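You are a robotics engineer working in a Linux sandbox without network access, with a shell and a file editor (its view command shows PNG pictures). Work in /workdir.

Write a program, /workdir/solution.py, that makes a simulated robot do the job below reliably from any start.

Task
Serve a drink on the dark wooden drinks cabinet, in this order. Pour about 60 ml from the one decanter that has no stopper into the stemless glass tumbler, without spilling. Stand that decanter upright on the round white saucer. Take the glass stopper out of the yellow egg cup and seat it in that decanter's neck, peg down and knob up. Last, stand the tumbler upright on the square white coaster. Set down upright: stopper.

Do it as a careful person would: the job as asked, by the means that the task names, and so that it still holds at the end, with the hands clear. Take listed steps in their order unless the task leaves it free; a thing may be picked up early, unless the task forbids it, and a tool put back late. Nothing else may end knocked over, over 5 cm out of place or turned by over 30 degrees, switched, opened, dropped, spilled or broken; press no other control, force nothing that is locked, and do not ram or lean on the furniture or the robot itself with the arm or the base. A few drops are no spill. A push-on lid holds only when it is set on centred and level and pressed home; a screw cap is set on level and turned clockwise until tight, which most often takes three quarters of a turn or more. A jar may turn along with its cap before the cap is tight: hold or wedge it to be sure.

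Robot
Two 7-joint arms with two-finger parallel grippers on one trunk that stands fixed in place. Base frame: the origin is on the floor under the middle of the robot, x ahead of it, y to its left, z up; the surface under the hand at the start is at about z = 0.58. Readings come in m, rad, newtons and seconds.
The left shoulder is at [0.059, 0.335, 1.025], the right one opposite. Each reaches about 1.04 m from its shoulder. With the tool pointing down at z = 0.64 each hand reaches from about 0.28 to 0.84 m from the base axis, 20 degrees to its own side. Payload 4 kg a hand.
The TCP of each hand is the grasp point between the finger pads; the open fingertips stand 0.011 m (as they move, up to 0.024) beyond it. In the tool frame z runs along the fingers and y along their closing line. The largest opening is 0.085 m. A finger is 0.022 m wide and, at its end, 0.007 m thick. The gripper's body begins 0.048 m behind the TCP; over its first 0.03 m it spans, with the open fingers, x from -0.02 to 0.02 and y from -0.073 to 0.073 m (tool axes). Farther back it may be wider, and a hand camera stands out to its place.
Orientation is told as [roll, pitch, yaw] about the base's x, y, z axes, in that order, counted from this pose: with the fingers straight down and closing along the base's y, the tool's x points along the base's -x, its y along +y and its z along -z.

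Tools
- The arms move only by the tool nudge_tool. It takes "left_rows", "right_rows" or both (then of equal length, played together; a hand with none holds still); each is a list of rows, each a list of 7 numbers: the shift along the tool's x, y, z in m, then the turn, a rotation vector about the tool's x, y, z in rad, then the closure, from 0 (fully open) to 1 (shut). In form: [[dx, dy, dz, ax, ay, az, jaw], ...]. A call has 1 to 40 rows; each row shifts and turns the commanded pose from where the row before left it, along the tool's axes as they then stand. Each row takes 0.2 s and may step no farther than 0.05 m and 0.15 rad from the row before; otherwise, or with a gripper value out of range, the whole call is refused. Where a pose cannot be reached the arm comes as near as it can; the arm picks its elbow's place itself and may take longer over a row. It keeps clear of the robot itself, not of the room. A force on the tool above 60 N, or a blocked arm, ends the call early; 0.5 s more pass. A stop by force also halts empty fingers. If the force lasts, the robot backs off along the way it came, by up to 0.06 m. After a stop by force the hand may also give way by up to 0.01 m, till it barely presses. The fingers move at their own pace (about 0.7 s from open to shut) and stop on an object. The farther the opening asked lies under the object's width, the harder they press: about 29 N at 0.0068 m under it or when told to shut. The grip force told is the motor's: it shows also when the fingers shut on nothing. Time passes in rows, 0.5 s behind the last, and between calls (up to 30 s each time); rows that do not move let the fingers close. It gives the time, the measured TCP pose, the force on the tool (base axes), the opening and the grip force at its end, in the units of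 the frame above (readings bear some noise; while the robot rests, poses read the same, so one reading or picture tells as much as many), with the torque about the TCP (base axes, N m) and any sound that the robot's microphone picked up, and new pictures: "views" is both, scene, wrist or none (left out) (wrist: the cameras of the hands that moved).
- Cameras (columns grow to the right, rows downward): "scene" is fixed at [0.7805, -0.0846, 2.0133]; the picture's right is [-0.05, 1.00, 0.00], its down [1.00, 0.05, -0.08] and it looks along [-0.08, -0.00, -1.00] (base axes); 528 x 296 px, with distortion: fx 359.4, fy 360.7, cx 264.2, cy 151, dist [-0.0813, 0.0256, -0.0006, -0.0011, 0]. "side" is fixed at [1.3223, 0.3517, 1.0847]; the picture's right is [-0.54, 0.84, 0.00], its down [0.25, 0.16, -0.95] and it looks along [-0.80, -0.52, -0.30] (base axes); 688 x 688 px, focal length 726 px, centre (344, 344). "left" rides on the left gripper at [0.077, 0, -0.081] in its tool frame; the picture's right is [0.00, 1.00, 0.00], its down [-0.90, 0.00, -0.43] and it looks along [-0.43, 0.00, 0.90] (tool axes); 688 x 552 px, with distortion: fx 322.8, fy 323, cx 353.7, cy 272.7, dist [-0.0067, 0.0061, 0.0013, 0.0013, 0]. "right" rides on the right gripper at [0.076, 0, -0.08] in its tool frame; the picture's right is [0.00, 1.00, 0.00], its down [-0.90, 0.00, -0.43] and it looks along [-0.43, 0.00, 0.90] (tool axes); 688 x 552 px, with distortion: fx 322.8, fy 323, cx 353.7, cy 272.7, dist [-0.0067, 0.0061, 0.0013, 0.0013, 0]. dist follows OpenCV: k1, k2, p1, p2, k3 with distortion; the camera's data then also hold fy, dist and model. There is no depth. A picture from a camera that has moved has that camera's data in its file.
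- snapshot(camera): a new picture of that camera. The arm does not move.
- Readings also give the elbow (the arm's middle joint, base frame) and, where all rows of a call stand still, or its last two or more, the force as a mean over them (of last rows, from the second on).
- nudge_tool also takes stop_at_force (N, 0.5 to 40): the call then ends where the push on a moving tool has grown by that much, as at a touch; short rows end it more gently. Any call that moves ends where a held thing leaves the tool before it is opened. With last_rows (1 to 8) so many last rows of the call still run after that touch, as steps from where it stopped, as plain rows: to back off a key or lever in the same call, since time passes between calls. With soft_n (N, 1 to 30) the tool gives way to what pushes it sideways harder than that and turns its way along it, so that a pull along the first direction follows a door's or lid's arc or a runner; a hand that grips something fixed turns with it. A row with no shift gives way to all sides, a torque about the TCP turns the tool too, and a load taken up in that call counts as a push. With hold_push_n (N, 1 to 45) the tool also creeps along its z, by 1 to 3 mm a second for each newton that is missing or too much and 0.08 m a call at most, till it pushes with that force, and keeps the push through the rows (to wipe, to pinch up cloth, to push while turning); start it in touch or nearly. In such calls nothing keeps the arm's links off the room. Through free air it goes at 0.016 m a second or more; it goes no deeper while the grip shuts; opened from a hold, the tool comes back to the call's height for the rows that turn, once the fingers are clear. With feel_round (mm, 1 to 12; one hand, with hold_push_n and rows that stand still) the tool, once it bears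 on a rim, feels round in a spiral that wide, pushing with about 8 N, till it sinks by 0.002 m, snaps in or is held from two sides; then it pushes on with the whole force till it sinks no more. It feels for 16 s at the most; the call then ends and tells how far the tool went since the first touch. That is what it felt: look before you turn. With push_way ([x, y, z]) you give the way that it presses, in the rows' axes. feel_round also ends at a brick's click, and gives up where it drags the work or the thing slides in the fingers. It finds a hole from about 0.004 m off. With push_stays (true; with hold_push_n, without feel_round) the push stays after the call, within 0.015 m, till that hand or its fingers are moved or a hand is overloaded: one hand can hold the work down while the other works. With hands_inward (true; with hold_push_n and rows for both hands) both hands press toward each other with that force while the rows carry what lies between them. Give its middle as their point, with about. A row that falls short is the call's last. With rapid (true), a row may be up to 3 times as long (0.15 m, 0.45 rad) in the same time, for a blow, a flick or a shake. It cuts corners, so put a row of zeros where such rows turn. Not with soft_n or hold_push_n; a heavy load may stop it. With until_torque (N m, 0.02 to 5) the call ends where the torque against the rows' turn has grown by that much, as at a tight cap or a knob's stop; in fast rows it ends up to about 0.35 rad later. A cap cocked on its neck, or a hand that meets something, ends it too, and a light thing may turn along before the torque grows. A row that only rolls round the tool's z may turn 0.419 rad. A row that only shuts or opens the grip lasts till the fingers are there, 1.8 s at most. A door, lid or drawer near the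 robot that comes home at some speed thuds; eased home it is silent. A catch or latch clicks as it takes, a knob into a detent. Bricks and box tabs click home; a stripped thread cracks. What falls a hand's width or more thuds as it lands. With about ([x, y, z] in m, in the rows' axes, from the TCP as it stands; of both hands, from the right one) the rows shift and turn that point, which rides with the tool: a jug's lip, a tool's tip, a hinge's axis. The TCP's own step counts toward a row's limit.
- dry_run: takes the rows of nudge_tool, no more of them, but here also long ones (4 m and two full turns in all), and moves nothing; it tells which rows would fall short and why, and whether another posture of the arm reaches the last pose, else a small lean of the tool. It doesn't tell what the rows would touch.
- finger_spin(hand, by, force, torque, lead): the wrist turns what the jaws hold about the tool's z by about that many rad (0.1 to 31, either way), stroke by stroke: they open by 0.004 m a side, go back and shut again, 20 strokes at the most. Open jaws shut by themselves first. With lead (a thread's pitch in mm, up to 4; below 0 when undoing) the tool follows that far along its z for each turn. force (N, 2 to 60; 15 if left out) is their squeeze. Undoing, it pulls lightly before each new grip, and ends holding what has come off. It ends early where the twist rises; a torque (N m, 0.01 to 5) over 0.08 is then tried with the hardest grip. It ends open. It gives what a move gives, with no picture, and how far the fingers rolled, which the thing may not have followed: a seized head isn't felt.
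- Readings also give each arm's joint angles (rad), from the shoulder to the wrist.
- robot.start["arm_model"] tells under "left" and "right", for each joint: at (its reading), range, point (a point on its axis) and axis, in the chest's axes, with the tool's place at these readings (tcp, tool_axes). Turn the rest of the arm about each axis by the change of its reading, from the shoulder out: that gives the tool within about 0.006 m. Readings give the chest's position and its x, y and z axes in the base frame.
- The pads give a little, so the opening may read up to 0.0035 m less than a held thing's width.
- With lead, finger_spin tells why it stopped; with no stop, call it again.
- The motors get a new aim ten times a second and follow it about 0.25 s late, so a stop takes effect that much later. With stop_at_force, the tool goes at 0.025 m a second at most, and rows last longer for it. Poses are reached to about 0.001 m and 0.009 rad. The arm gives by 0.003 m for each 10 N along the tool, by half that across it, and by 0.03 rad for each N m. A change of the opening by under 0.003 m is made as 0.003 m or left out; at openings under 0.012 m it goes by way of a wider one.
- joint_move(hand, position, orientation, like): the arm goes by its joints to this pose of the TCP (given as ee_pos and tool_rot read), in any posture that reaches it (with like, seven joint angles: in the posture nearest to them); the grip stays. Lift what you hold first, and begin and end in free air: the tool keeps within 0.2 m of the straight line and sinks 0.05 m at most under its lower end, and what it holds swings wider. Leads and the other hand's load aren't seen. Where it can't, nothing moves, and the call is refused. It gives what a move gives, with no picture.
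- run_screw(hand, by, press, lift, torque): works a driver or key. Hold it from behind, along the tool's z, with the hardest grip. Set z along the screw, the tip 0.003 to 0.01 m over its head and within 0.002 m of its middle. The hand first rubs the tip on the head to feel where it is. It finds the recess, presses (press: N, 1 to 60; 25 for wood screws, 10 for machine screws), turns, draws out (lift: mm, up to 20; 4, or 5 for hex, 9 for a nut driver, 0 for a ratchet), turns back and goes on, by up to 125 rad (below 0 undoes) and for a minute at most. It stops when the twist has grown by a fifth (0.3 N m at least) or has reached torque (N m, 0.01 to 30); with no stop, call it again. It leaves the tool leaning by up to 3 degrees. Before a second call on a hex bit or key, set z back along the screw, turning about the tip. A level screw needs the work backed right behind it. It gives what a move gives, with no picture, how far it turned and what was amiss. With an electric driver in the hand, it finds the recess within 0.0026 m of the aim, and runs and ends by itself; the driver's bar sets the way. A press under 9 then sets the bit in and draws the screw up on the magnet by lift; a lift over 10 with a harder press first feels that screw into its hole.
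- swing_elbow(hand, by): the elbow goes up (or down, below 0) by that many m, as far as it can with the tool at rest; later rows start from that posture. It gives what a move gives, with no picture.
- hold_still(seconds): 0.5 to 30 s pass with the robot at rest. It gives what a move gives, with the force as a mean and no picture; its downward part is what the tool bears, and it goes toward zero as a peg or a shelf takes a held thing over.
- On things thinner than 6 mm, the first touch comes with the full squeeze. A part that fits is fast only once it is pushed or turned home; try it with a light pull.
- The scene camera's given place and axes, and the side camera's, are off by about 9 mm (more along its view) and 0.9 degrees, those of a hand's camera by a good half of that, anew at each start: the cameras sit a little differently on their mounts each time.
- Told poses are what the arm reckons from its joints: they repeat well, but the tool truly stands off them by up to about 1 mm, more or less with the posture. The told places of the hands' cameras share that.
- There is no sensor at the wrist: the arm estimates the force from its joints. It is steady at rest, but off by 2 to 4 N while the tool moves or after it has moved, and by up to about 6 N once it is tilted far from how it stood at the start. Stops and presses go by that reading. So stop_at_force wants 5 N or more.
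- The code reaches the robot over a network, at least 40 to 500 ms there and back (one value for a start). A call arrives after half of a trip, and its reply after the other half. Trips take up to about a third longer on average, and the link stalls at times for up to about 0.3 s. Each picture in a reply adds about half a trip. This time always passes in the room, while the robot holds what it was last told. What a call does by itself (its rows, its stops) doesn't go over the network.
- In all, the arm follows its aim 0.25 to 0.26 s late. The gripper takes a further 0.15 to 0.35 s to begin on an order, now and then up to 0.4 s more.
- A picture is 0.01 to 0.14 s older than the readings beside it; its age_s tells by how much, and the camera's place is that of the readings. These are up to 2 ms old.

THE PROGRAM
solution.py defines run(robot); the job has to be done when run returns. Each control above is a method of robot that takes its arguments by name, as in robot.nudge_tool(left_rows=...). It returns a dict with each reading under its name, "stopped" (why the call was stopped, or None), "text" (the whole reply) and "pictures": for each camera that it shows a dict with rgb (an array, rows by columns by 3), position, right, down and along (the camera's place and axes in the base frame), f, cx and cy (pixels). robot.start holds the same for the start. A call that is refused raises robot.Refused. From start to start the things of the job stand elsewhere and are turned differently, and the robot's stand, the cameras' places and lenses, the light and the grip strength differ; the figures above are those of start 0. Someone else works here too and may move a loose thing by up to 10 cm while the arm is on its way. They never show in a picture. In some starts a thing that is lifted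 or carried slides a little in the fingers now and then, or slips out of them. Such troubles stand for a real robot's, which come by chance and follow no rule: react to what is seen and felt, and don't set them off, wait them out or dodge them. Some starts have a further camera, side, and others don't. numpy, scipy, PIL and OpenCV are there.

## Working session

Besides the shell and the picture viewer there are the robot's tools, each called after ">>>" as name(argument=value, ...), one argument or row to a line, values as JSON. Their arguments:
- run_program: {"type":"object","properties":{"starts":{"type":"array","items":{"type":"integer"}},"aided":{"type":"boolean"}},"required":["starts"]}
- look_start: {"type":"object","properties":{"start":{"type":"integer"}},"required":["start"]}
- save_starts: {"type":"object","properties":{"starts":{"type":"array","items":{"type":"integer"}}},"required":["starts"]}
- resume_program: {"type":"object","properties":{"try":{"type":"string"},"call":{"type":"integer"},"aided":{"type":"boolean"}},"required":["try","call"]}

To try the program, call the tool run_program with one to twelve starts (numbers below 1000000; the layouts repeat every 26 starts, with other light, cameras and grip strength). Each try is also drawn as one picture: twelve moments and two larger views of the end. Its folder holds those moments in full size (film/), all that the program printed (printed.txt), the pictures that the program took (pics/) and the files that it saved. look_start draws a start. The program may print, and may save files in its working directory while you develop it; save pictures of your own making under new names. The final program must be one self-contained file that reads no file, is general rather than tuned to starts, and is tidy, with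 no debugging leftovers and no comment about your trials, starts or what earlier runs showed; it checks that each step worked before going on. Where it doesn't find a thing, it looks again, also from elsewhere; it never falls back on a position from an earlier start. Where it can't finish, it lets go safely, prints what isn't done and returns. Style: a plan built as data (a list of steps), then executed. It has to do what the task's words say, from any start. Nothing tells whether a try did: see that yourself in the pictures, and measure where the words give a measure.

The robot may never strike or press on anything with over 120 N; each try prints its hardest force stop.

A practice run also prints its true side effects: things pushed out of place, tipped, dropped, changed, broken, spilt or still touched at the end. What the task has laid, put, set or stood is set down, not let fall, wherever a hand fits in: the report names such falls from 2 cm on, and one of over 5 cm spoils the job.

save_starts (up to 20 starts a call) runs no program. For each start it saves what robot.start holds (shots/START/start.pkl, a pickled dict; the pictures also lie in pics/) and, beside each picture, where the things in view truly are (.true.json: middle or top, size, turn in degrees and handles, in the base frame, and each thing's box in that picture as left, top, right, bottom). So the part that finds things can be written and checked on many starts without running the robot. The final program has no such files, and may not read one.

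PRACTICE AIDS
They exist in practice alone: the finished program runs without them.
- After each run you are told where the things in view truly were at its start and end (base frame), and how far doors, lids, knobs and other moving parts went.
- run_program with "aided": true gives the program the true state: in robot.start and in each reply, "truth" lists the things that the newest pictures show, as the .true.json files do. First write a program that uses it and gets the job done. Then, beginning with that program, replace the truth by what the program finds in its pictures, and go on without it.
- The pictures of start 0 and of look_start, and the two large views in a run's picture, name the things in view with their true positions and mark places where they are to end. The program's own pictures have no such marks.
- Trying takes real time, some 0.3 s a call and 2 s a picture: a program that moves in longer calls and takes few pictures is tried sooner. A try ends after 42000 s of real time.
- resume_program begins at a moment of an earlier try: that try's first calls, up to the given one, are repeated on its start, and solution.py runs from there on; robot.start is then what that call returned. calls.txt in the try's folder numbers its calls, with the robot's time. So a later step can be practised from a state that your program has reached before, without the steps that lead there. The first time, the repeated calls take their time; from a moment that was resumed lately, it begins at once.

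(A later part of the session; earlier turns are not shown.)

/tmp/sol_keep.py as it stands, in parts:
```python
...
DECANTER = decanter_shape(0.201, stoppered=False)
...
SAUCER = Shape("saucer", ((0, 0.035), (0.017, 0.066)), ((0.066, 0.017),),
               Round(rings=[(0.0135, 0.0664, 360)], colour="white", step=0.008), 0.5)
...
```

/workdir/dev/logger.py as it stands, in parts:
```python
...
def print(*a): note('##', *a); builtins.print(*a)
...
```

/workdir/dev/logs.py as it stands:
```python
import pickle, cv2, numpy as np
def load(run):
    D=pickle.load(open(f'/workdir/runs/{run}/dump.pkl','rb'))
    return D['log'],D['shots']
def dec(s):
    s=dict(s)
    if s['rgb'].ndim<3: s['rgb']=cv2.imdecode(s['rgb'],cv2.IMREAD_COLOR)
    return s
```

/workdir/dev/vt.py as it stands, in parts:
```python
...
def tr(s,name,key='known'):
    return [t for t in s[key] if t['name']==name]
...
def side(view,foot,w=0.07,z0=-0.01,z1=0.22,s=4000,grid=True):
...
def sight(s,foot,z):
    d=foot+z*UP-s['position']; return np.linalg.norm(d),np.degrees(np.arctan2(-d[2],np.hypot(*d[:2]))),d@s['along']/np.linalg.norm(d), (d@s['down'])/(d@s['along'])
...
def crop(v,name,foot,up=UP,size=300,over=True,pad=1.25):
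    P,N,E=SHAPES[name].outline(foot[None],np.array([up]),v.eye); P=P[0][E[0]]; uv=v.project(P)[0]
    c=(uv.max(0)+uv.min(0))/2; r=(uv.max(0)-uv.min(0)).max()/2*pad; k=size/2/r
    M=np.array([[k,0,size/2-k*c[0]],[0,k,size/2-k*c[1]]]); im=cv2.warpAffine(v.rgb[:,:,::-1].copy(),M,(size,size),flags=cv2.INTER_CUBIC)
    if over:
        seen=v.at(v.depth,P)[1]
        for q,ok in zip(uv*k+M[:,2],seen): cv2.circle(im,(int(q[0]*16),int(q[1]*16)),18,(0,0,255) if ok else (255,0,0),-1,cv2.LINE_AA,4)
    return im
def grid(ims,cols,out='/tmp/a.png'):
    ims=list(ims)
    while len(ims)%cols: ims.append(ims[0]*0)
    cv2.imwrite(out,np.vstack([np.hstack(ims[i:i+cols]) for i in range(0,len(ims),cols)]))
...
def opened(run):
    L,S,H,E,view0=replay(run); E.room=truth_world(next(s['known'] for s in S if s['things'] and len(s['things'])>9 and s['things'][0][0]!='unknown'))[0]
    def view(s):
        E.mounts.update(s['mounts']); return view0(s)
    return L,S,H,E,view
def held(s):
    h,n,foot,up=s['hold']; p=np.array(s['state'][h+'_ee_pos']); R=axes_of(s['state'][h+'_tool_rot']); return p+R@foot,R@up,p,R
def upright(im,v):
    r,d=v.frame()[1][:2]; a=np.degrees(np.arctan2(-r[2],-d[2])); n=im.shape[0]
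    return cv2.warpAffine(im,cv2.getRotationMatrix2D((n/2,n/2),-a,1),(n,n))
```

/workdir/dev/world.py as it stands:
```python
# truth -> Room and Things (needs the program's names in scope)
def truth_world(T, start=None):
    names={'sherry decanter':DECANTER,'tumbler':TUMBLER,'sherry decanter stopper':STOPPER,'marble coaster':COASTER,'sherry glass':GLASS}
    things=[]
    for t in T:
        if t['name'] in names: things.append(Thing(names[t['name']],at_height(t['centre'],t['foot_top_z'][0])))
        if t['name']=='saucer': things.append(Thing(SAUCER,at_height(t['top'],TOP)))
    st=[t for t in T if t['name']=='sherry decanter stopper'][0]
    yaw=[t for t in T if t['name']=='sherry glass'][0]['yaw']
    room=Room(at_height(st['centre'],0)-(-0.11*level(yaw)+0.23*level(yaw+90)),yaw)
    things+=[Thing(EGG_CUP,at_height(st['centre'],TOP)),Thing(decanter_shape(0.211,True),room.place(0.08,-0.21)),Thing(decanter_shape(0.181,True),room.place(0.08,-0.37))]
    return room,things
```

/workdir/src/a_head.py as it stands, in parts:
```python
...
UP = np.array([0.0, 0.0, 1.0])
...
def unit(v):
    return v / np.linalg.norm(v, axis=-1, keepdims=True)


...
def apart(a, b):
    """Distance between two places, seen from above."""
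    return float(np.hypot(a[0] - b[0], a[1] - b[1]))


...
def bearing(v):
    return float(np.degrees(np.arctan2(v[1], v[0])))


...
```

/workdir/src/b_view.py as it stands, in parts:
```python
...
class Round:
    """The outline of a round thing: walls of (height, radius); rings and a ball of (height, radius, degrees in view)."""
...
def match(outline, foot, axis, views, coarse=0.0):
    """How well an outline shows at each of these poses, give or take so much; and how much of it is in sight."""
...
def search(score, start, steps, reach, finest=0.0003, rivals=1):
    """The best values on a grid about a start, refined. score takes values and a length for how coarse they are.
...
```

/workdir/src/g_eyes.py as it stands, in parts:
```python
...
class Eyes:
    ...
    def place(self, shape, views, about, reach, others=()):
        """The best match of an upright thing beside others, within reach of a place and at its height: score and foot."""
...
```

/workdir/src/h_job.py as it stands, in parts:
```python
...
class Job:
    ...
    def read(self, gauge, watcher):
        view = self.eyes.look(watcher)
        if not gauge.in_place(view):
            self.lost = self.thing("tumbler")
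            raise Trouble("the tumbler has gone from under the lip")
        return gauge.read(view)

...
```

```bash
cd /workdir && cat > /tmp/t.py <<'EOF'
exec(open('/workdir/dev/vt.py').read())
BODY=Round([((0.008,0.052),(0.082,0.052))],[(0.002,0.048,150)],step=0.003)
def lateral(E,v,foot,up,saucer):
    fs,sf=E.place(SAUCER,[v],saucer,0.009)
    ahead=unit((sf-v.eye)*[1,1,0]); across=np.cross(UP,ahead)
    def poses(x): return foot+x[:,:1]*across+x[:,1:2]*UP, unit(up+(x[:,2:]-x[:,:1])/0.17*across)
    def score(x,c): return match(DECANTER.outline,*poses(x),[v],c)[0]+match(BODY,*poses(x),[v],c)[0]
    fit,b=search(score,np.zeros(3),(0.002,0.002,0.002),(5,3,6),0.0001,rivals=3)
    f,u=poses(b[None]); return fs,fit,across,(f[0]-sf)@across,np.degrees(u[0]@across),f[0],u[0],sf
ims=[]
for run in sys.argv[1:]:
    L,S,H,E,view=opened(run); print('==',run)
    for s in S:
        if s['camera']=='scene' or not s['things'] or 'put' not in s['tag']: continue
        T=dict(s['things']); 
        if s['hold'] and s['hold'][1]=='decanter':
            if s['hold'][0]==s['camera']: continue
            foot,up,p,R=held(s); kind='hover'
        elif not s['hold'] and 'stand' in s['tag'] or not s['hold'] and 'look_round' in s['tag']:
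            foot,up=T['saucer']+0.008*UP,UP; kind='stood'
            if last!='decanter': continue
        else: last=s['hold'] and s['hold'][1]; continue
        last='decanter'
        if apart(foot,T['saucer'])>0.03: continue
        v=view(s); seen=match(SAUCER.outline,T['saucer'][None],UP,[v])[1][0]
        if seen<0.6: continue
        fs,fit,across,d,lean,f,u,sf=lateral(E,v,foot,up,T['saucer'])
        t=tr(s,'sherry decanter')[0]; c=(np.array(t['centre'])-tr(s,'saucer')[0]['top'])@across
        print(s['call'],kind,s['camera'][0],'az %4.0f dist %.2f dip %.0f'%(bearing(across),*sight(s,sf,0.03)[:2]),'fits %.2f %.2f'%(fs,fit),'d %5.1f lean %5.1f'%(1000*d,lean),'| centre est %5.1f true %5.1f tilt %d'%(1000*d+100*np.radians(lean),1000*c,t['tilt']),'| prog d %.1f'%(1000*(foot-T['saucer'])@across) if kind=='hover' else '')
        if kind=='hover' and len(ims)<40: ims.append(upright(crop(v,'decanter',f,u,300),v))
grid(ims[1::2][:10],5)
EOF
OMP_NUM_THREADS=1 python3 /tmp/t.py 018_start{62,64,65,66,68,69} 014_start{26,29,30}
```

```text
== 018_start62
153 hover l az   -7 dist 0.41 dip 35 fits 0.53 0.81 d   1.9 lean  -2.0 | centre est  -1.5 true   0.1 tilt 1 | prog d 0.4
157 hover l az   -7 dist 0.41 dip 35 fits 0.53 0.79 d   1.4 lean  -1.5 | centre est  -1.2 true   1.1 tilt 0 | prog d 1.1
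164 stood l az   -7 dist 0.41 dip 35 fits 0.52 0.75 d  -1.3 lean  -0.3 | centre est  -1.7 true  -0.3 tilt 2 
165 stood r az   68 dist 0.30 dip 53 fits 0.45 0.79 d   1.7 lean   0.4 | centre est   2.3 true   1.8 tilt 2 
168 stood l az   -8 dist 0.34 dip 50 fits 0.45 0.68 d   0.3 lean  -0.2 | centre est  -0.2 true  -0.3 tilt 2 
171 stood r az   81 dist 0.34 dip 51 fits 0.49 0.69 d  -2.7 lean   2.5 | centre est   1.6 true   2.0 tilt 2 
== 018_start64
135 hover r az -179 dist 0.53 dip 56 fits 0.34 0.69 d  11.6 lean  -3.0 | centre est   6.3 true   7.0 tilt 4 | prog d 0.1
139 hover r az -179 dist 0.53 dip 56 fits 0.41 0.86 d   0.6 lean  -0.1 | centre est   0.4 true  -0.0 tilt 2 | prog d 0.5
145 stood l az  122 dist 0.29 dip 50 fits 0.22 0.67 d  -2.4 lean   1.4 | centre est   0.1 true   1.5 tilt 3 
146 stood r az -179 dist 0.53 dip 56 fits 0.35 0.75 d   1.6 lean  -2.4 | centre est  -2.6 true  -2.0 tilt 3 
150 stood r az   76 dist 0.63 dip 50 fits 0.50 0.78 d  -4.4 lean   4.3 | centre est   3.1 true   3.4 tilt 3 
158 stood l az   27 dist 0.36 dip 58 fits 0.48 0.72 d  -1.7 lean   3.4 | centre est   4.3 true   3.1 tilt 3 
184 hover r az  121 dist 0.35 dip 47 fits 0.50 0.75 d  -6.5 lean   1.2 | centre est  -4.4 true  -2.9 tilt 1 | prog d 0.3
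188 hover r az  121 dist 0.35 dip 47 fits 0.52 0.78 d   4.4 lean  -0.6 | centre est   3.4 true   2.2 tilt 1 | prog d 0.5
194 stood l az   31 dist 0.31 dip 56 fits 0.43 0.68 d   3.9 lean  -2.8 | centre est  -1.0 true  -2.2 tilt 2 
195 stood r az  121 dist 0.35 dip 47 fits 0.53 0.72 d  -0.8 lean  -0.5 | centre est  -1.6 true   0.2 tilt 2 
198 stood r az  121 dist 0.36 dip 58 fits 0.48 0.74 d   1.0 lean  -0.4 | centre est   0.2 true   0.2 tilt 2 
201 stood l az   33 dist 0.36 dip 59 fits 0.44 0.70 d   2.7 lean  -2.5 | centre est  -1.6 true  -2.2 tilt 2 
== 018_start65
153 hover l az   -8 dist 0.42 dip 46 fits 0.42 0.71 d  -9.6 lean   0.7 | centre est  -8.4 true  -7.7 tilt 1 | prog d 0.3
157 hover l az   -8 dist 0.42 dip 46 fits 0.44 0.76 d  -5.8 lean   2.9 | centre est  -0.8 true   0.0 tilt 2 | prog d -0.2
164 stood l az   -8 dist 0.42 dip 46 fits 0.43 0.75 d  -5.6 lean   5.1 | centre est   3.3 true   4.2 tilt 4 
165 stood r az   58 dist 0.29 dip 56 fits 0.39 0.71 d   0.1 lean  -0.3 | centre est  -0.4 true   0.4 tilt 4 
168 stood l az  -28 dist 0.36 dip 59 fits 0.37 0.75 d  -2.1 lean   4.3 | centre est   5.4 true   4.5 tilt 4 
171 stood r az   85 dist 0.33 dip 52 fits 0.48 0.81 d   1.0 lean  -2.0 | centre est  -2.4 true  -1.6 tilt 4 
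194 hover l az   -9 dist 0.33 dip 37 fits 0.46 0.73 d  -9.3 lean  -0.4 | centre est -10.0 true  -5.9 tilt 4 | prog d 0.4
198 hover l az   -9 dist 0.33 dip 37 fits 0.46 0.78 d  -3.9 lean   1.4 | centre est  -1.5 true   0.2 tilt 2 | prog d -0.6
205 stood l az   -9 dist 0.33 dip 37 fits 0.45 0.76 d  -2.4 lean   1.3 | centre est  -0.0 true   1.0 tilt 2 
206 stood r az   68 dist 0.30 dip 55 fits 0.47 0.67 d  -1.3 lean   0.0 | centre est  -1.2 true   0.4 tilt 2 
209 stood l az  -10 dist 0.34 dip 51 fits 0.41 0.75 d   1.4 lean   0.7 | centre est   2.6 true   1.0 tilt 2 
212 stood r az   83 dist 0.34 dip 51 fits 0.48 0.83 d  -0.3 lean  -0.4 | centre est  -1.0 true   0.1 tilt 2 
== 018_start66
164 hover r az  138 dist 0.34 dip 47 fits 0.52 0.76 d -11.4 lean   1.9 | centre est  -8.0 true  -5.7 tilt 4 | prog d -0.1
168 hover r az  138 dist 0.34 dip 47 fits 0.54 0.71 d   3.0 lean  -2.5 | centre est  -1.4 true  -0.1 tilt 1 | prog d -0.2
174 stood l az   48 dist 0.30 dip 54 fits 0.43 0.73 d   1.0 lean  -1.2 | centre est  -1.1 true  -2.1 tilt 2 
175 stood r az  138 dist 0.34 dip 47 fits 0.53 0.77 d  -3.5 lean   2.3 | centre est   0.6 true   0.8 tilt 2 
178 stood r az  138 dist 0.36 dip 58 fits 0.51 0.90 d  -2.8 lean   1.9 | centre est   0.6 true   0.8 tilt 2 
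181 stood l az   45 dist 0.34 dip 50 fits 0.46 0.68 d  -1.2 lean  -0.5 | centre est  -2.0 true  -2.1 tilt 2 
== 018_start68
127 hover l az  -19 dist 0.51 dip 34 fits 0.51 0.82 d  -3.8 lean   1.9 | centre est  -0.5 true  -1.9 tilt 1 | prog d 0.2
131 hover l az  -19 dist 0.51 dip 34 fits 0.52 0.81 d  -5.6 lean   2.0 | centre est  -2.1 true  -2.3 tilt 0 | prog d -0.6
138 stood l az  -19 dist 0.51 dip 34 fits 0.49 0.86 d   1.8 lean  -0.1 | centre est   1.6 true   1.3 tilt 5 
139 stood r az   35 dist 0.30 dip 53 fits 0.43 0.59 d   2.7 lean  -2.5 | centre est  -1.7 true  -2.3 tilt 5 
143 stood l az   72 dist 0.51 dip 53 fits 0.45 0.88 d   6.6 lean  -5.7 | centre est  -3.4 true  -3.8 tilt 5 
150 stood r az  119 dist 0.36 dip 58 fits 0.53 0.86 d   1.9 lean  -3.2 | centre est  -3.7 true  -3.5 tilt 5 
172 hover l az  -20 dist 0.42 dip 34 fits 0.48 0.84 d  -1.8 lean   1.5 | centre est   0.8 true  -0.8 tilt 3 | prog d 0.8
176 hover l az  -20 dist 0.42 dip 34 fits 0.49 0.76 d  -6.7 lean   2.7 | centre est  -2.0 true  -3.5 tilt 0 | prog d -1.3
183 stood l az  -20 dist 0.42 dip 34 fits 0.44 0.82 d  -3.1 lean   3.6 | centre est   3.2 true   0.3 tilt 1 
184 stood r az   27 dist 0.30 dip 54 fits 0.43 0.67 d  -0.3 lean   0.3 | centre est   0.2 true  -0.5 tilt 1 
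188 stood l az  -21 dist 0.42 dip 56 fits 0.45 0.83 d  -1.3 lean   1.9 | centre est   2.1 true   0.4 tilt 1 
191 stood r az   72 dist 0.32 dip 43 fits 0.56 0.63 d   1.4 lean  -1.5 | centre est  -1.2 true  -0.9 tilt 1 
== 018_start69
138 hover l az  -11 dist 0.41 dip 35 fits 0.50 0.75 d   6.2 lean  -3.3 | centre est   0.5 true   2.3 tilt 4 | prog d -2.2
142 hover l az  -11 dist 0.41 dip 35 fits 0.48 0.80 d   0.2 lean   0.4 | centre est   0.9 true   2.8 tilt 0 | prog d 1.3
149 stood l az  -11 dist 0.41 dip 35 fits 0.46 0.79 d   1.5 lean  -0.3 | centre est   1.0 true  -0.8 tilt 2 
150 stood r az   54 dist 0.30 dip 55 fits 0.37 0.69 d   1.2 lean  -1.8 | centre est  -1.9 true  -1.4 tilt 2 
155 stood l az  109 dist 0.51 dip 52 fits 0.49 0.92 d   0.6 lean  -2.0 | centre est  -3.0 true  -0.6 tilt 2 
158 stood r az   51 dist 0.34 dip 51 fits 0.47 0.70 d   1.0 lean  -2.4 | centre est  -3.2 true  -1.4 tilt 2 
== 014_start26
274 hover l az   -9 dist 0.41 dip 35 fits 0.51 0.81 d  -6.7 lean   2.0 | centre est  -3.1 true  -4.1 tilt 0 | prog d -0.0
278 hover l az   -9 dist 0.41 dip 35 fits 0.51 0.78 d  -3.4 lean   3.5 | centre est   2.8 true   1.6 tilt 1 | prog d 0.9
286 stood l az   -9 dist 0.41 dip 35 fits 0.48 0.74 d  -4.5 lean   3.5 | centre est   1.5 true   1.0 tilt 1 
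287 stood r az   55 dist 0.29 dip 54 fits 0.34 0.61 d   3.6 lean  -1.5 | centre est   0.9 true   0.6 tilt 1 
292 stood l az  111 dist 0.42 dip 56 fits 0.47 0.93 d   0.2 lean  -0.5 | centre est  -0.7 true  -0.4 tilt 1 
295 stood r az   34 dist 0.34 dip 51 fits 0.43 0.68 d  -1.5 lean   0.7 | centre est  -0.2 true   0.8 tilt 1 
== 014_start29
138 stood l az   21 dist 0.41 dip 37 fits 0.35 0.15 d   6.7 lean   0.2 | centre est   7.0 true  45.8 tilt 0 
139 stood r az   90 dist 0.39 dip 50 fits 0.62 0.17 d  12.6 lean   0.5 | centre est  13.5 true 166.9 tilt 0 
163 hover l az  -27 dist 0.42 dip 46 fits 0.45 0.65 d  -0.8 lean  -1.0 | centre est  -2.6 true  -1.3 tilt 0 | prog d 0.2
167 hover l az  -27 dist 0.42 dip 46 fits 0.45 0.64 d  -0.1 lean  -0.2 | centre est  -0.5 true  -0.4 tilt 0 | prog d 0.5
174 stood l az  -27 dist 0.42 dip 46 fits 0.46 0.75 d   0.7 lean  -0.7 | centre est  -0.5 true  -0.9 tilt 2 
175 stood r az   36 dist 0.30 dip 56 fits 0.42 0.58 d  -4.0 lean   2.2 | centre est  -0.1 true   1.2 tilt 2 
178 stood l az  -26 dist 0.43 dip 55 fits 0.41 0.68 d   0.8 lean  -1.5 | centre est  -1.8 true  -0.9 tilt 2 
181 stood r az   64 dist 0.34 dip 51 fits 0.46 0.63 d  -3.2 lean   2.2 | centre est   0.6 true   1.8 tilt 2 
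== 014_start30
144 hover r az  134 dist 0.41 dip 35 fits 0.57 0.80 d   9.0 lean  -6.5 | centre est  -2.3 true   0.7 tilt 2 | prog d -0.5
148 hover r az  134 dist 0.41 dip 35 fits 0.56 0.78 d   6.4 lean  -5.2 | centre est  -2.7 true   0.0 tilt 1 | prog d 0.6
154 stood l az   43 dist 0.30 dip 56 fits 0.49 0.73 d  -0.7 lean  -0.7 | centre est  -1.8 true  -2.0 tilt 3 
155 stood r az  134 dist 0.41 dip 35 fits 0.54 0.80 d   4.0 lean  -2.7 | centre est  -0.7 true  -2.2 tilt 3 
159 stood r az  136 dist 0.36 dip 58 fits 0.55 0.79 d   1.8 lean  -1.7 | centre est  -1.2 true  -2.1 tilt 3 
162 stood l az   49 dist 0.34 dip 52 fits 0.51 0.80 d  -0.2 lean  -1.6 | centre est  -2.9 true  -2.3 tilt 3 
```

View /tmp/a.png

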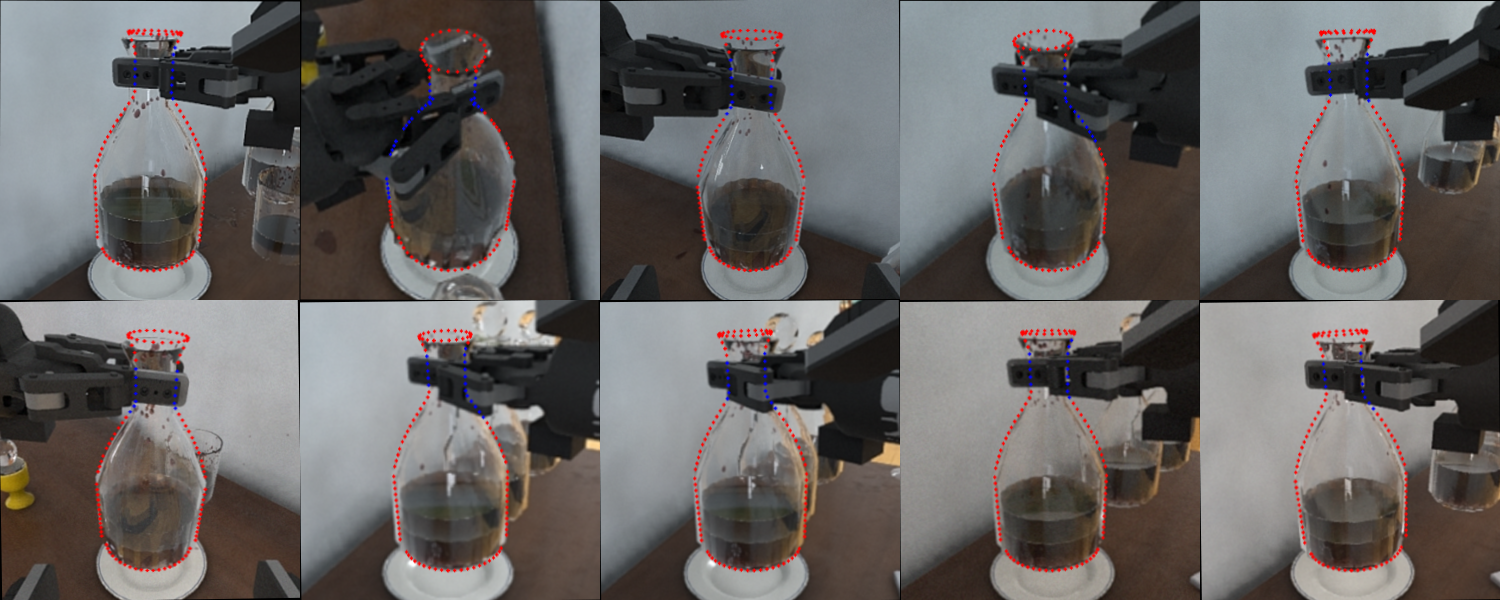

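```bash
cd /workdir && cat > /tmp/t.py <<'EOF'
exec(open('/workdir/dev/vt.py').read())
Z=np.arange(0.001,0.205,0.001); Rr=np.arange(0.008,0.062,0.00025); acc=np.zeros((len(Z),len(Rr))); cnt=acc*0+1e-6; ims=[]; n=0
ZR=np.arange(-0.008,0.025,0.0005); RR=np.arange(0.036,0.058,0.0005); ringacc={}
for run in ['018_start%d'%i for i in (62,63,64,65,66,68,69)]+['014_start%d'%i for i in (26,29,30,33,35,48)]:
    L,S,H,E,view=opened(run)
    for s in S:
        if s['camera']=='scene' or not s['things'] or 'survey' in s['tag'] or s['hold'] and s['hold'][1]=='decanter': continue
        t=tr(s,'sherry decanter','truth')
        if not t or t[0]['tilt']>1: continue
        foot=np.array(t[0]['centre'])-0.1005*UP; d,dip,ax,_=sight(s,foot,0.1)
        if d>0.42 or ax<0.85 or dip>42: continue
        v=view(s); fit,foot=E.place(DECANTER,[v],foot,0.003); n+=1
        e=v.eye-foot; far=np.hypot(*e[:2]); f=unit(e*[1,1,0]); side_=np.cross(UP,f)
        for sg in (1,-1):
            c=Rr/far; P=foot+Z[:,None,None]*UP+(Rr*c)[None,:,None]*f+sg*(Rr*np.sqrt(1-c*c))[None,:,None]*side_
            val,seen=v.across(P,np.broadcast_to(side_,P.shape),None,0); acc+=val*seen; cnt+=seen
        if len(ims)<40 and match(DECANTER.outline,foot[None],UP,[v])[1][0]>0.9: ims.append((dip,side(v,foot,0.065,-0.025,0.115,2800)))
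m=acc/cnt; print(n,[(round(Z[i]*1000),round(Rr[m[i].argmax()]*1000,1)) for i in range(1,len(Z),5)])
im=cv2.resize((m[::-1].clip(0,0.6)/0.6*255).astype(np.uint8),(364,784)); ims.sort(key=lambda a:a[0]); ims=[a for _,a in ims[::2]][:6]
g=np.vstack([np.hstack(ims[:3]),np.hstack(ims[3:6])]); cv2.imwrite('/tmp/a.png',np.hstack([cv2.resize(cv2.cvtColor(im,8),(364,g.shape[0])),g]))
EOF
OMP_NUM_THREADS=1 python3 /tmp/t.py
```

```text
49 [(2, np.float64(43.5)), (7, np.float64(46.3)), (12, np.float64(52.3)), (17, np.float64(52.3)), (22, np.float64(52.5)), (27, np.float64(52.8)), (32, np.float64(52.5)), (37, np.float64(52.3)), (42, np.float64(52.5)), (47, np.float64(52.5)), (52, np.float64(52.5)), (57, np.float64(52.8)), (62, np.float64(52.8)), (67, np.float64(52.8)), (72, np.float64(52.5)), (77, np.float64(52.5)), (82, np.float64(52.5)), (87, np.float64(51.8)), (92, np.float64(51.0)), (97, np.float64(49.3)), (102, np.float64(46.5)), (107, np.float64(43.5)), (112, np.float64(42.3)), (117, np.float64(39.8)), (122, np.float64(36.5)), (127, np.float64(34.5)), (132, np.float64(30.0)), (137, np.float64(24.0)), (142, np.float64(23.3)), (147, np.float64(15.3)), (152, np.float64(16.5)), (157, np.float64(16.8)), (162, np.float64(16.5)), (167, np.float64(16.5)), (172, np.float64(14.5)), (177, np.float64(15.8)), (182, np.float64(15.5)), (187, np.float64(17.8)), (192, np.float64(18.0)), (197, np.float64(21.5)), (202, np.float64(42.3))]
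```

View /tmp/a.png

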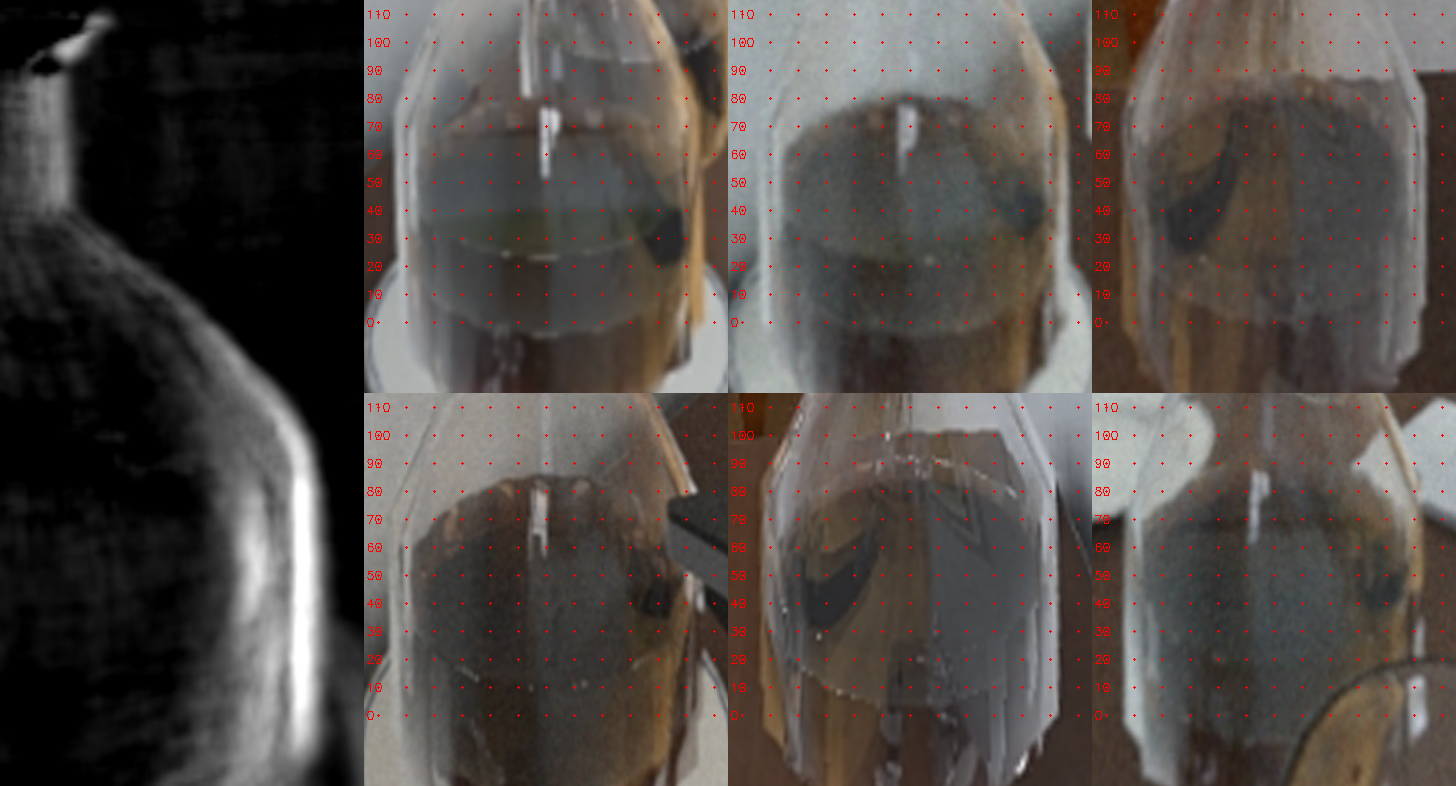

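```bash
cd /workdir && wc -l src/*.py && cat dev/build.sh && cat src/a_head.py src/b_view.py
```

```text
  106 src/a_head.py
  201 src/b_view.py
  126 src/c_things.py
  114 src/d_arm.py
  294 src/e_plan.py
   84 src/f_hands.py
  264 src/g_eyes.py
  624 src/h_job.py
 1813 total
#!/bin/bash
cd /workdir
case $1 in
 dev) cat src/[a-h]_*.py dev/logger.py > solution.py;;
 final) cat src/[a-h]_*.py > solution.py;;
esac
python3 -c "import ast;ast.parse(open('/workdir/solution.py').read())" && wc -l solution.py
"""Serve a drink on the drinks cabinet.

The program finds the cabinet in the scene picture, surveys its top with the hand cameras and
finds each thing by the outline that its shape must have there. Every motion is tried out on a
model of the arms (reach, joint ranges, shoulder torque, clearance) before it is made. One hand
pours while the other one watches the level in the tumbler. The job itself is the list PLAN.

Lengths are in metres, in the base frame. Headings, dips, tilts and swivels are in degrees.
"""
import warnings
from collections import namedtuple
from contextlib import suppress
from copy import copy
from dataclasses import dataclass, replace
from functools import partial
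from itertools import product

import cv2
import numpy as np
from scipy.optimize import least_squares
from scipy.sparse.csgraph import dijkstra
from scipy.spatial.transform import Rotation

HANDS = ("left", "right")
UP = np.array([0.0, 0.0, 1.0])
TOP = 0.58                          # height of the cabinet's top
CABINET = np.array([0.20, 0.48])    # half its depth and half its length
OPENING = 0.085                     # of a gripper


class Trouble(Exception):
    """A step cannot go on as planned."""


class Refusal(Trouble):
    """The robot would not make a call."""


# ------------------------------------------------------------------------------------ geometry

TOOL_DOWN = np.diag([-1.0, 1.0, -1.0])


def unit(v):
    return v / np.linalg.norm(v, axis=-1, keepdims=True)


def dot(a, b):
    return np.sum(a * b, axis=-1)


def apart(a, b):
    """Distance between two places, seen from above."""
    return float(np.hypot(a[0] - b[0], a[1] - b[1]))


def at_height(place, z):
    return np.array([place[0], place[1], z])


def level(heading):
    return np.array([np.cos(np.radians(heading)), np.sin(np.radians(heading)), 0.0])


def bearing(v):
    return float(np.degrees(np.arctan2(v[1], v[0])))


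def turn(vector):
    return cv2.Rodrigues(np.asarray(vector, float))[0]


def turn_between(a, b):
    """Rotation vector, in the axes of a, that takes a to b."""
    return Rotation.from_matrix(np.swapaxes(a, -1, -2) @ b).as_rotvec()


def swing_onto(a, b):
    """The least turn that takes the direction a onto b."""
    normal = np.cross(a, b)
    sine = np.linalg.norm(normal, axis=-1, keepdims=True)
    return Rotation.from_rotvec(normal / (sine + 1e-12) * np.arctan2(sine, dot(a, b)[..., None])).as_matrix()


def facing(heading, dip):
    """Tool axes with the fingers along the heading, dipped, closing level, the camera on top."""
    h, d = np.radians(heading), np.radians(dip)
    ch, sh, cd, sd = np.cos(h), np.sin(h), np.cos(d), np.sin(d)
    return np.array([[ch * sd, sh, ch * cd], [sh * sd, -ch, sh * cd], [cd, 0.0, -sd]])


def axes_of(angles):
    return Rotation.from_euler("xyz", angles).as_matrix() @ TOOL_DOWN


def angles_of(axes):
    with warnings.catch_warnings():
        warnings.simplefilter("ignore")
        return Rotation.from_matrix(axes @ TOOL_DOWN).as_euler("xyz")


def ring(radius, z, count):
    a = np.linspace(0, 2 * np.pi, count, endpoint=False)
    return np.column_stack([radius * np.cos(a), radius * np.sin(a), np.full(count, z)])




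# ------------------------------------------------------------------------------------ pictures

CLEAR_EDGE = 4000


class View:
    """A picture without its distortion, with its camera, and the edges in it."""

    def __init__(self, picture, mounts, hiders=()):
        self.camera, self.mounts = picture["camera"], mounts
        self.told = np.array(picture["position"]), np.array([picture[k] for k in ("right", "down", "along")])
        self.focal = np.array([picture["f"], picture.get("fy", picture["f"])], np.float32)
        self.centre = np.array([picture["cx"], picture["cy"]], np.float32) - 0.5
        lens = np.array([[self.focal[0], 0, self.centre[0]], [0, self.focal[1], self.centre[1]], [0, 0, 1]])
        rgb = np.ascontiguousarray(picture["rgb"])
        maps = cv2.initUndistortRectifyMap(lens, np.array(picture.get("dist", np.zeros(5))), None, lens,
                                           rgb.shape[1::-1], cv2.CV_32FC1)
        self.rgb = cv2.remap(rgb, *maps, cv2.INTER_CUBIC, borderMode=cv2.BORDER_REPLICATE)
        self.hiders, self.fields = hiders, {}
        self.mask()

    def frame(self, mount=None):
        """Place and axes (as rows) of the camera, put right by what is known of its mount."""
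        mount = self.mounts[self.camera] if mount is None else mount
        position, axes = self.told
        return position + mount[3:] @ axes, turn(mount[:3]) @ axes

    @property
    def eye(self):
        return self.frame()[0]

    def project(self, points, mount=None):
        position, axes = self.frame(mount)
        local = (points - position) @ axes.T
        return local[..., :2] / np.maximum(local[..., 2:], 1e-3) * self.focal + self.centre, local[..., 2]

    @staticmethod
    def sample(image, pixels):
        flat = np.ascontiguousarray(pixels, np.float32).reshape(-1, pixels.shape[-2], 2)
        parts = [cv2.remap(image, part, None, cv2.INTER_LINEAR) for part in np.array_split(flat, 1 + len(flat) // 30000)]
        return np.concatenate(parts).reshape(pixels.shape[:-1] + image.shape[2:])

    def at(self, image, points):
        """What an image of this view shows at points, and whether they are in sight."""
        pixels, depth = self.project(points)
        return self.sample(image, pixels), (depth > 0.02) & (depth < self.sample(self.depth, pixels))

    def mask(self):
        """Work out up to which depth nothing hides each pixel; the hiders are convex bodies, given by points."""
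        self.depth = np.pad(np.full(np.subtract(self.rgb.shape[:2], 8), 9.0, np.float32), 4)
        for pixels, depth in sorted(map(self.project, self.hiders), key=lambda body: -body[1].mean()):
            if (depth > 0.01).sum() > 2:
                hull = cv2.convexHull(pixels[depth > 0.01].clip(-9000, 9000).astype(np.int32))
                cv2.fillConvexPoly(self.depth[4:-4, 4:-4], hull - 4, max(float(depth.mean()), 0.0))

    def hidden_by(self, hiders):
        """This view with other hiders."""
        view = copy(self)
        view.hiders = hiders
        view.mask()
        return view

    def share(self, colour):
        """How much each pixel is of this colour; a clear difference is about 1."""
        rgb = self.rgb.astype(np.float32)
        red, green, blue = np.moveaxis(rgb, 2, 0)
        bright = np.percentile(rgb[::4, ::4].min(axis=2), 92)
        if colour == "white":
            return np.log(np.maximum(rgb.min(axis=2), 0.25 * bright) + 25) / 0.9
        if colour in ("light", "dark"):
            return np.log(rgb.mean(axis=2) + 15) / (2.3 if colour == "light" else -2.3)
        if colour == "yellow":
            return (((np.minimum(red, 1.1 * green) - blue) / (red + 25) - 0.25) / 0.4).clip(0, 1)
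        return np.interp(green / bright, (0.08, 0.2, 0.34, 0.48), (0, 1, 1, 0)).astype(np.float32)

    def field(self, colour, blur):
        """For a colour: the way in which it fades. For none: the edges' direction, as a doubled angle.

        Either is about CLEAR_EDGE long on a clear edge. Only the last few are kept, to spare memory.
        """
        if (colour, blur) not in self.fields:
            image = self.share(colour)[..., None] if colour else np.sqrt(self.rgb.astype(np.float32) + 12)
            if colour or not blur:
                spread = max(blur, 0.8)
                smooth = cv2.GaussianBlur(image, (0, 0), spread)
                gx, gy = (cv2.Sobel(smooth, cv2.CV_32F, a, 1 - a, scale=1 / 8) for a in (1, 0))
            if colour:
                field = -2.5 * CLEAR_EDGE * np.hypot(spread, 1) * np.dstack([gx, gy])
            elif blur:
                field = cv2.GaussianBlur(self.field(None, 0), (0, 0), blur)
            else:
                strength = (gx * gx + gy * gy).mean(axis=2)
                floor = 4 * np.percentile(strength[::3, ::3], 40) + 0.002
                field = np.dstack([(gx * gx - gy * gy).mean(axis=2), 2 * (gx * gy).mean(axis=2)])
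                field *= CLEAR_EDGE / np.sqrt((strength + 0.3) * (strength + floor))[..., None]
            if len(self.fields) > 5:
                del self.fields[next(iter(self.fields))]
            self.fields[colour, blur] = np.rint(field).astype(np.int16)
        return self.fields[colour, blur]

    def across(self, points, normals, colour, blur):
        """How well edges run through points across these normals, and whether they are in sight."""
        field, seen = self.at(self.field(colour, blur), points)
        field = field / np.float32(CLEAR_EDGE)
        x, y = np.moveaxis(normals @ self.frame()[1][:2].T, -1, 0)
        square = x * x + y * y + 1e-12
        if colour:
            return (field[..., 0] * x + field[..., 1] * y) / np.sqrt(square), seen
        return (field[..., 0] * (x * x - y * y) + field[..., 1] * 2 * x * y) / square, seen


class Round:
    """The outline of a round thing: walls of (height, radius); rings and a ball of (height, radius, degrees in view)."""

    def __init__(self, walls=(), rings=(), ball=None, colour=None, step=0.006):
        self.colour, self.ball = colour, ball
        self.walls = np.array([(z0 + t * (z1 - z0), r0 + t * (r1 - r0), (r1 - r0) / (z1 - z0))
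                               for wall in walls for (z0, r0), (z1, r1) in zip(wall, wall[1:])
                               for t in self.shares(np.hypot(z1 - z0, r1 - r0) / step)] * 2).reshape(-1, 3)
        self.rings = np.array([(z, r, np.radians(arc) * (t - 0.5)) for z, r, arc in rings
                               for t in self.shares(np.radians(arc) * r / step)]).reshape(-1, 3)
        self.around = np.radians(ball[2]) * (self.shares(np.radians(ball[2]) * ball[1] / step) - 0.5) if ball else None

    @staticmethod
    def shares(count):
        count = max(1, round(count))
        return (np.arange(count) + 0.5) / count

    def __call__(self, foot, up, eye):
        """For each pose: points on the outline, the outward normals there, and which of the points exist."""
        rise = dot(eye - foot, up)[:, None]
        front = eye - foot - rise * up
        far = np.linalg.norm(front, axis=1, keepdims=True) + 1e-9
        frame = np.stack([front / far, np.cross(up, front / far), up + 0 * front], axis=1)
        z, r, slope = self.walls.T
        cos = (r - slope * (z - rise)) / far
        exists = np.abs(cos) < 0.97
        sin = np.sqrt(1 - cos.clip(-1, 1) ** 2) * np.repeat([1, -1], len(z) // 2)
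        parts = [((r * cos, r * sin, z), (cos, sin, -slope))]
        z, r, angle = self.rings.T
        cos, sin = np.cos(angle), np.sin(angle)
        parts.append(((r * cos, r * sin, z), ((rise - z) * cos, (rise - z) * sin, r - far * cos)))
        if self.ball:
            (z, r, _), dip = self.ball, np.arctan2(rise - self.ball[0], far)
            normal = -np.sin(dip) * np.cos(self.around), np.sin(self.around), np.cos(dip) * np.cos(self.around)
            parts.append(((r * normal[0], r * normal[1], z + r * normal[2]), normal))
        points, normals = (np.concatenate([np.stack(np.broadcast_arrays(*part[i], far)[:3], axis=2) for part in parts], axis=1)
                           for i in (0, 1))
        exists = np.pad(exists, ((0, 0), (0, points.shape[1] - exists.shape[1])), constant_values=True)
        return foot[:, None] + points @ frame, normals @ frame, exists


class Slab:
    """The outline of a level slab with four corners. Its pose is the middle of its underside, and its heading."""

    def __init__(self, half, height, colour=None, step=0.008):
        self.colour, self.height = colour, height
        self.edge = np.array([(half[k % 2], half[1 - k % 2] * (1.9 * t - 0.95), 90 * k)
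                              for k in range(4) for t in Round.shares(2 * half[1 - k % 2] / step)])

    def __call__(self, foot, ahead, eye):
        out, along, side = self.edge.T
        angle = np.arctan2(ahead[..., 1:2], ahead[..., :1]) + np.radians(side) + 0 * foot[:, :1]
        outward = np.stack([np.cos(angle), np.sin(angle), 0 * angle], axis=2)
        tangent = np.cross(UP, outward)
        points = foot[:, None] + out[:, None] * outward + along[:, None] * tangent
        points[..., 2] += np.where(dot(eye - points, outward) > 0, 0.15, 1) * self.height
        return points, np.cross(tangent, eye - points), np.ones(angle.shape, bool)


def match(outline, foot, axis, views, coarse=0.0):
    """How well an outline shows at each of these poses, give or take so much; and how much of it is in sight."""
    total, count = 0.0, 0.0
    for view in views:
        points, normals, exists = outline(foot, axis, view.eye)
        spread = 0.5 * coarse * view.focal[0] / np.linalg.norm(points[len(points) // 2].mean(axis=0) - view.eye)
        fit, seen = view.across(points, normals, outline.colour, 2 ** round(np.log2(spread)) if spread > 0.7 else 0)
        total, count = total + np.mean(fit * (seen & exists), axis=1), count + np.mean(seen & exists, axis=1)
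    return total / (count + 0.3), count


def search(score, start, steps, reach, finest=0.0003, rivals=1):
    """The best values on a grid about a start, refined. score takes values and a length for how coarse they are.

    steps are the grid's (the first is a length), and reach tells how many of them it goes each way.
    """
    steps, results = np.array(steps, float), []
    grid = start + steps * np.array(list(product(*(range(-n, n + 1) for n in np.broadcast_to(reach, len(steps))))))
    scores = np.concatenate([score(part, steps[0]) for part in np.array_split(grid, 1 + len(grid) // 1000)])
    near = np.array(list(product(*[(-2, -1, 0, 1, 2) if len(steps) < 3 else (-1, 0, 1)] * len(steps))))
    for _ in range(rivals):
        best, step = grid[np.argmax(scores)], steps
        scores[(np.abs(grid - best) < 2.5 * steps).all(axis=1)] = -np.inf
        while step[0] > finest:
            step = step * 0.6
            fits = score(best + near * step, step[0])
            best = best + near[np.argmax(fits)] * step
        results.append((float(fits.max()), best))
    return max(results, key=lambda result: result[0])
```

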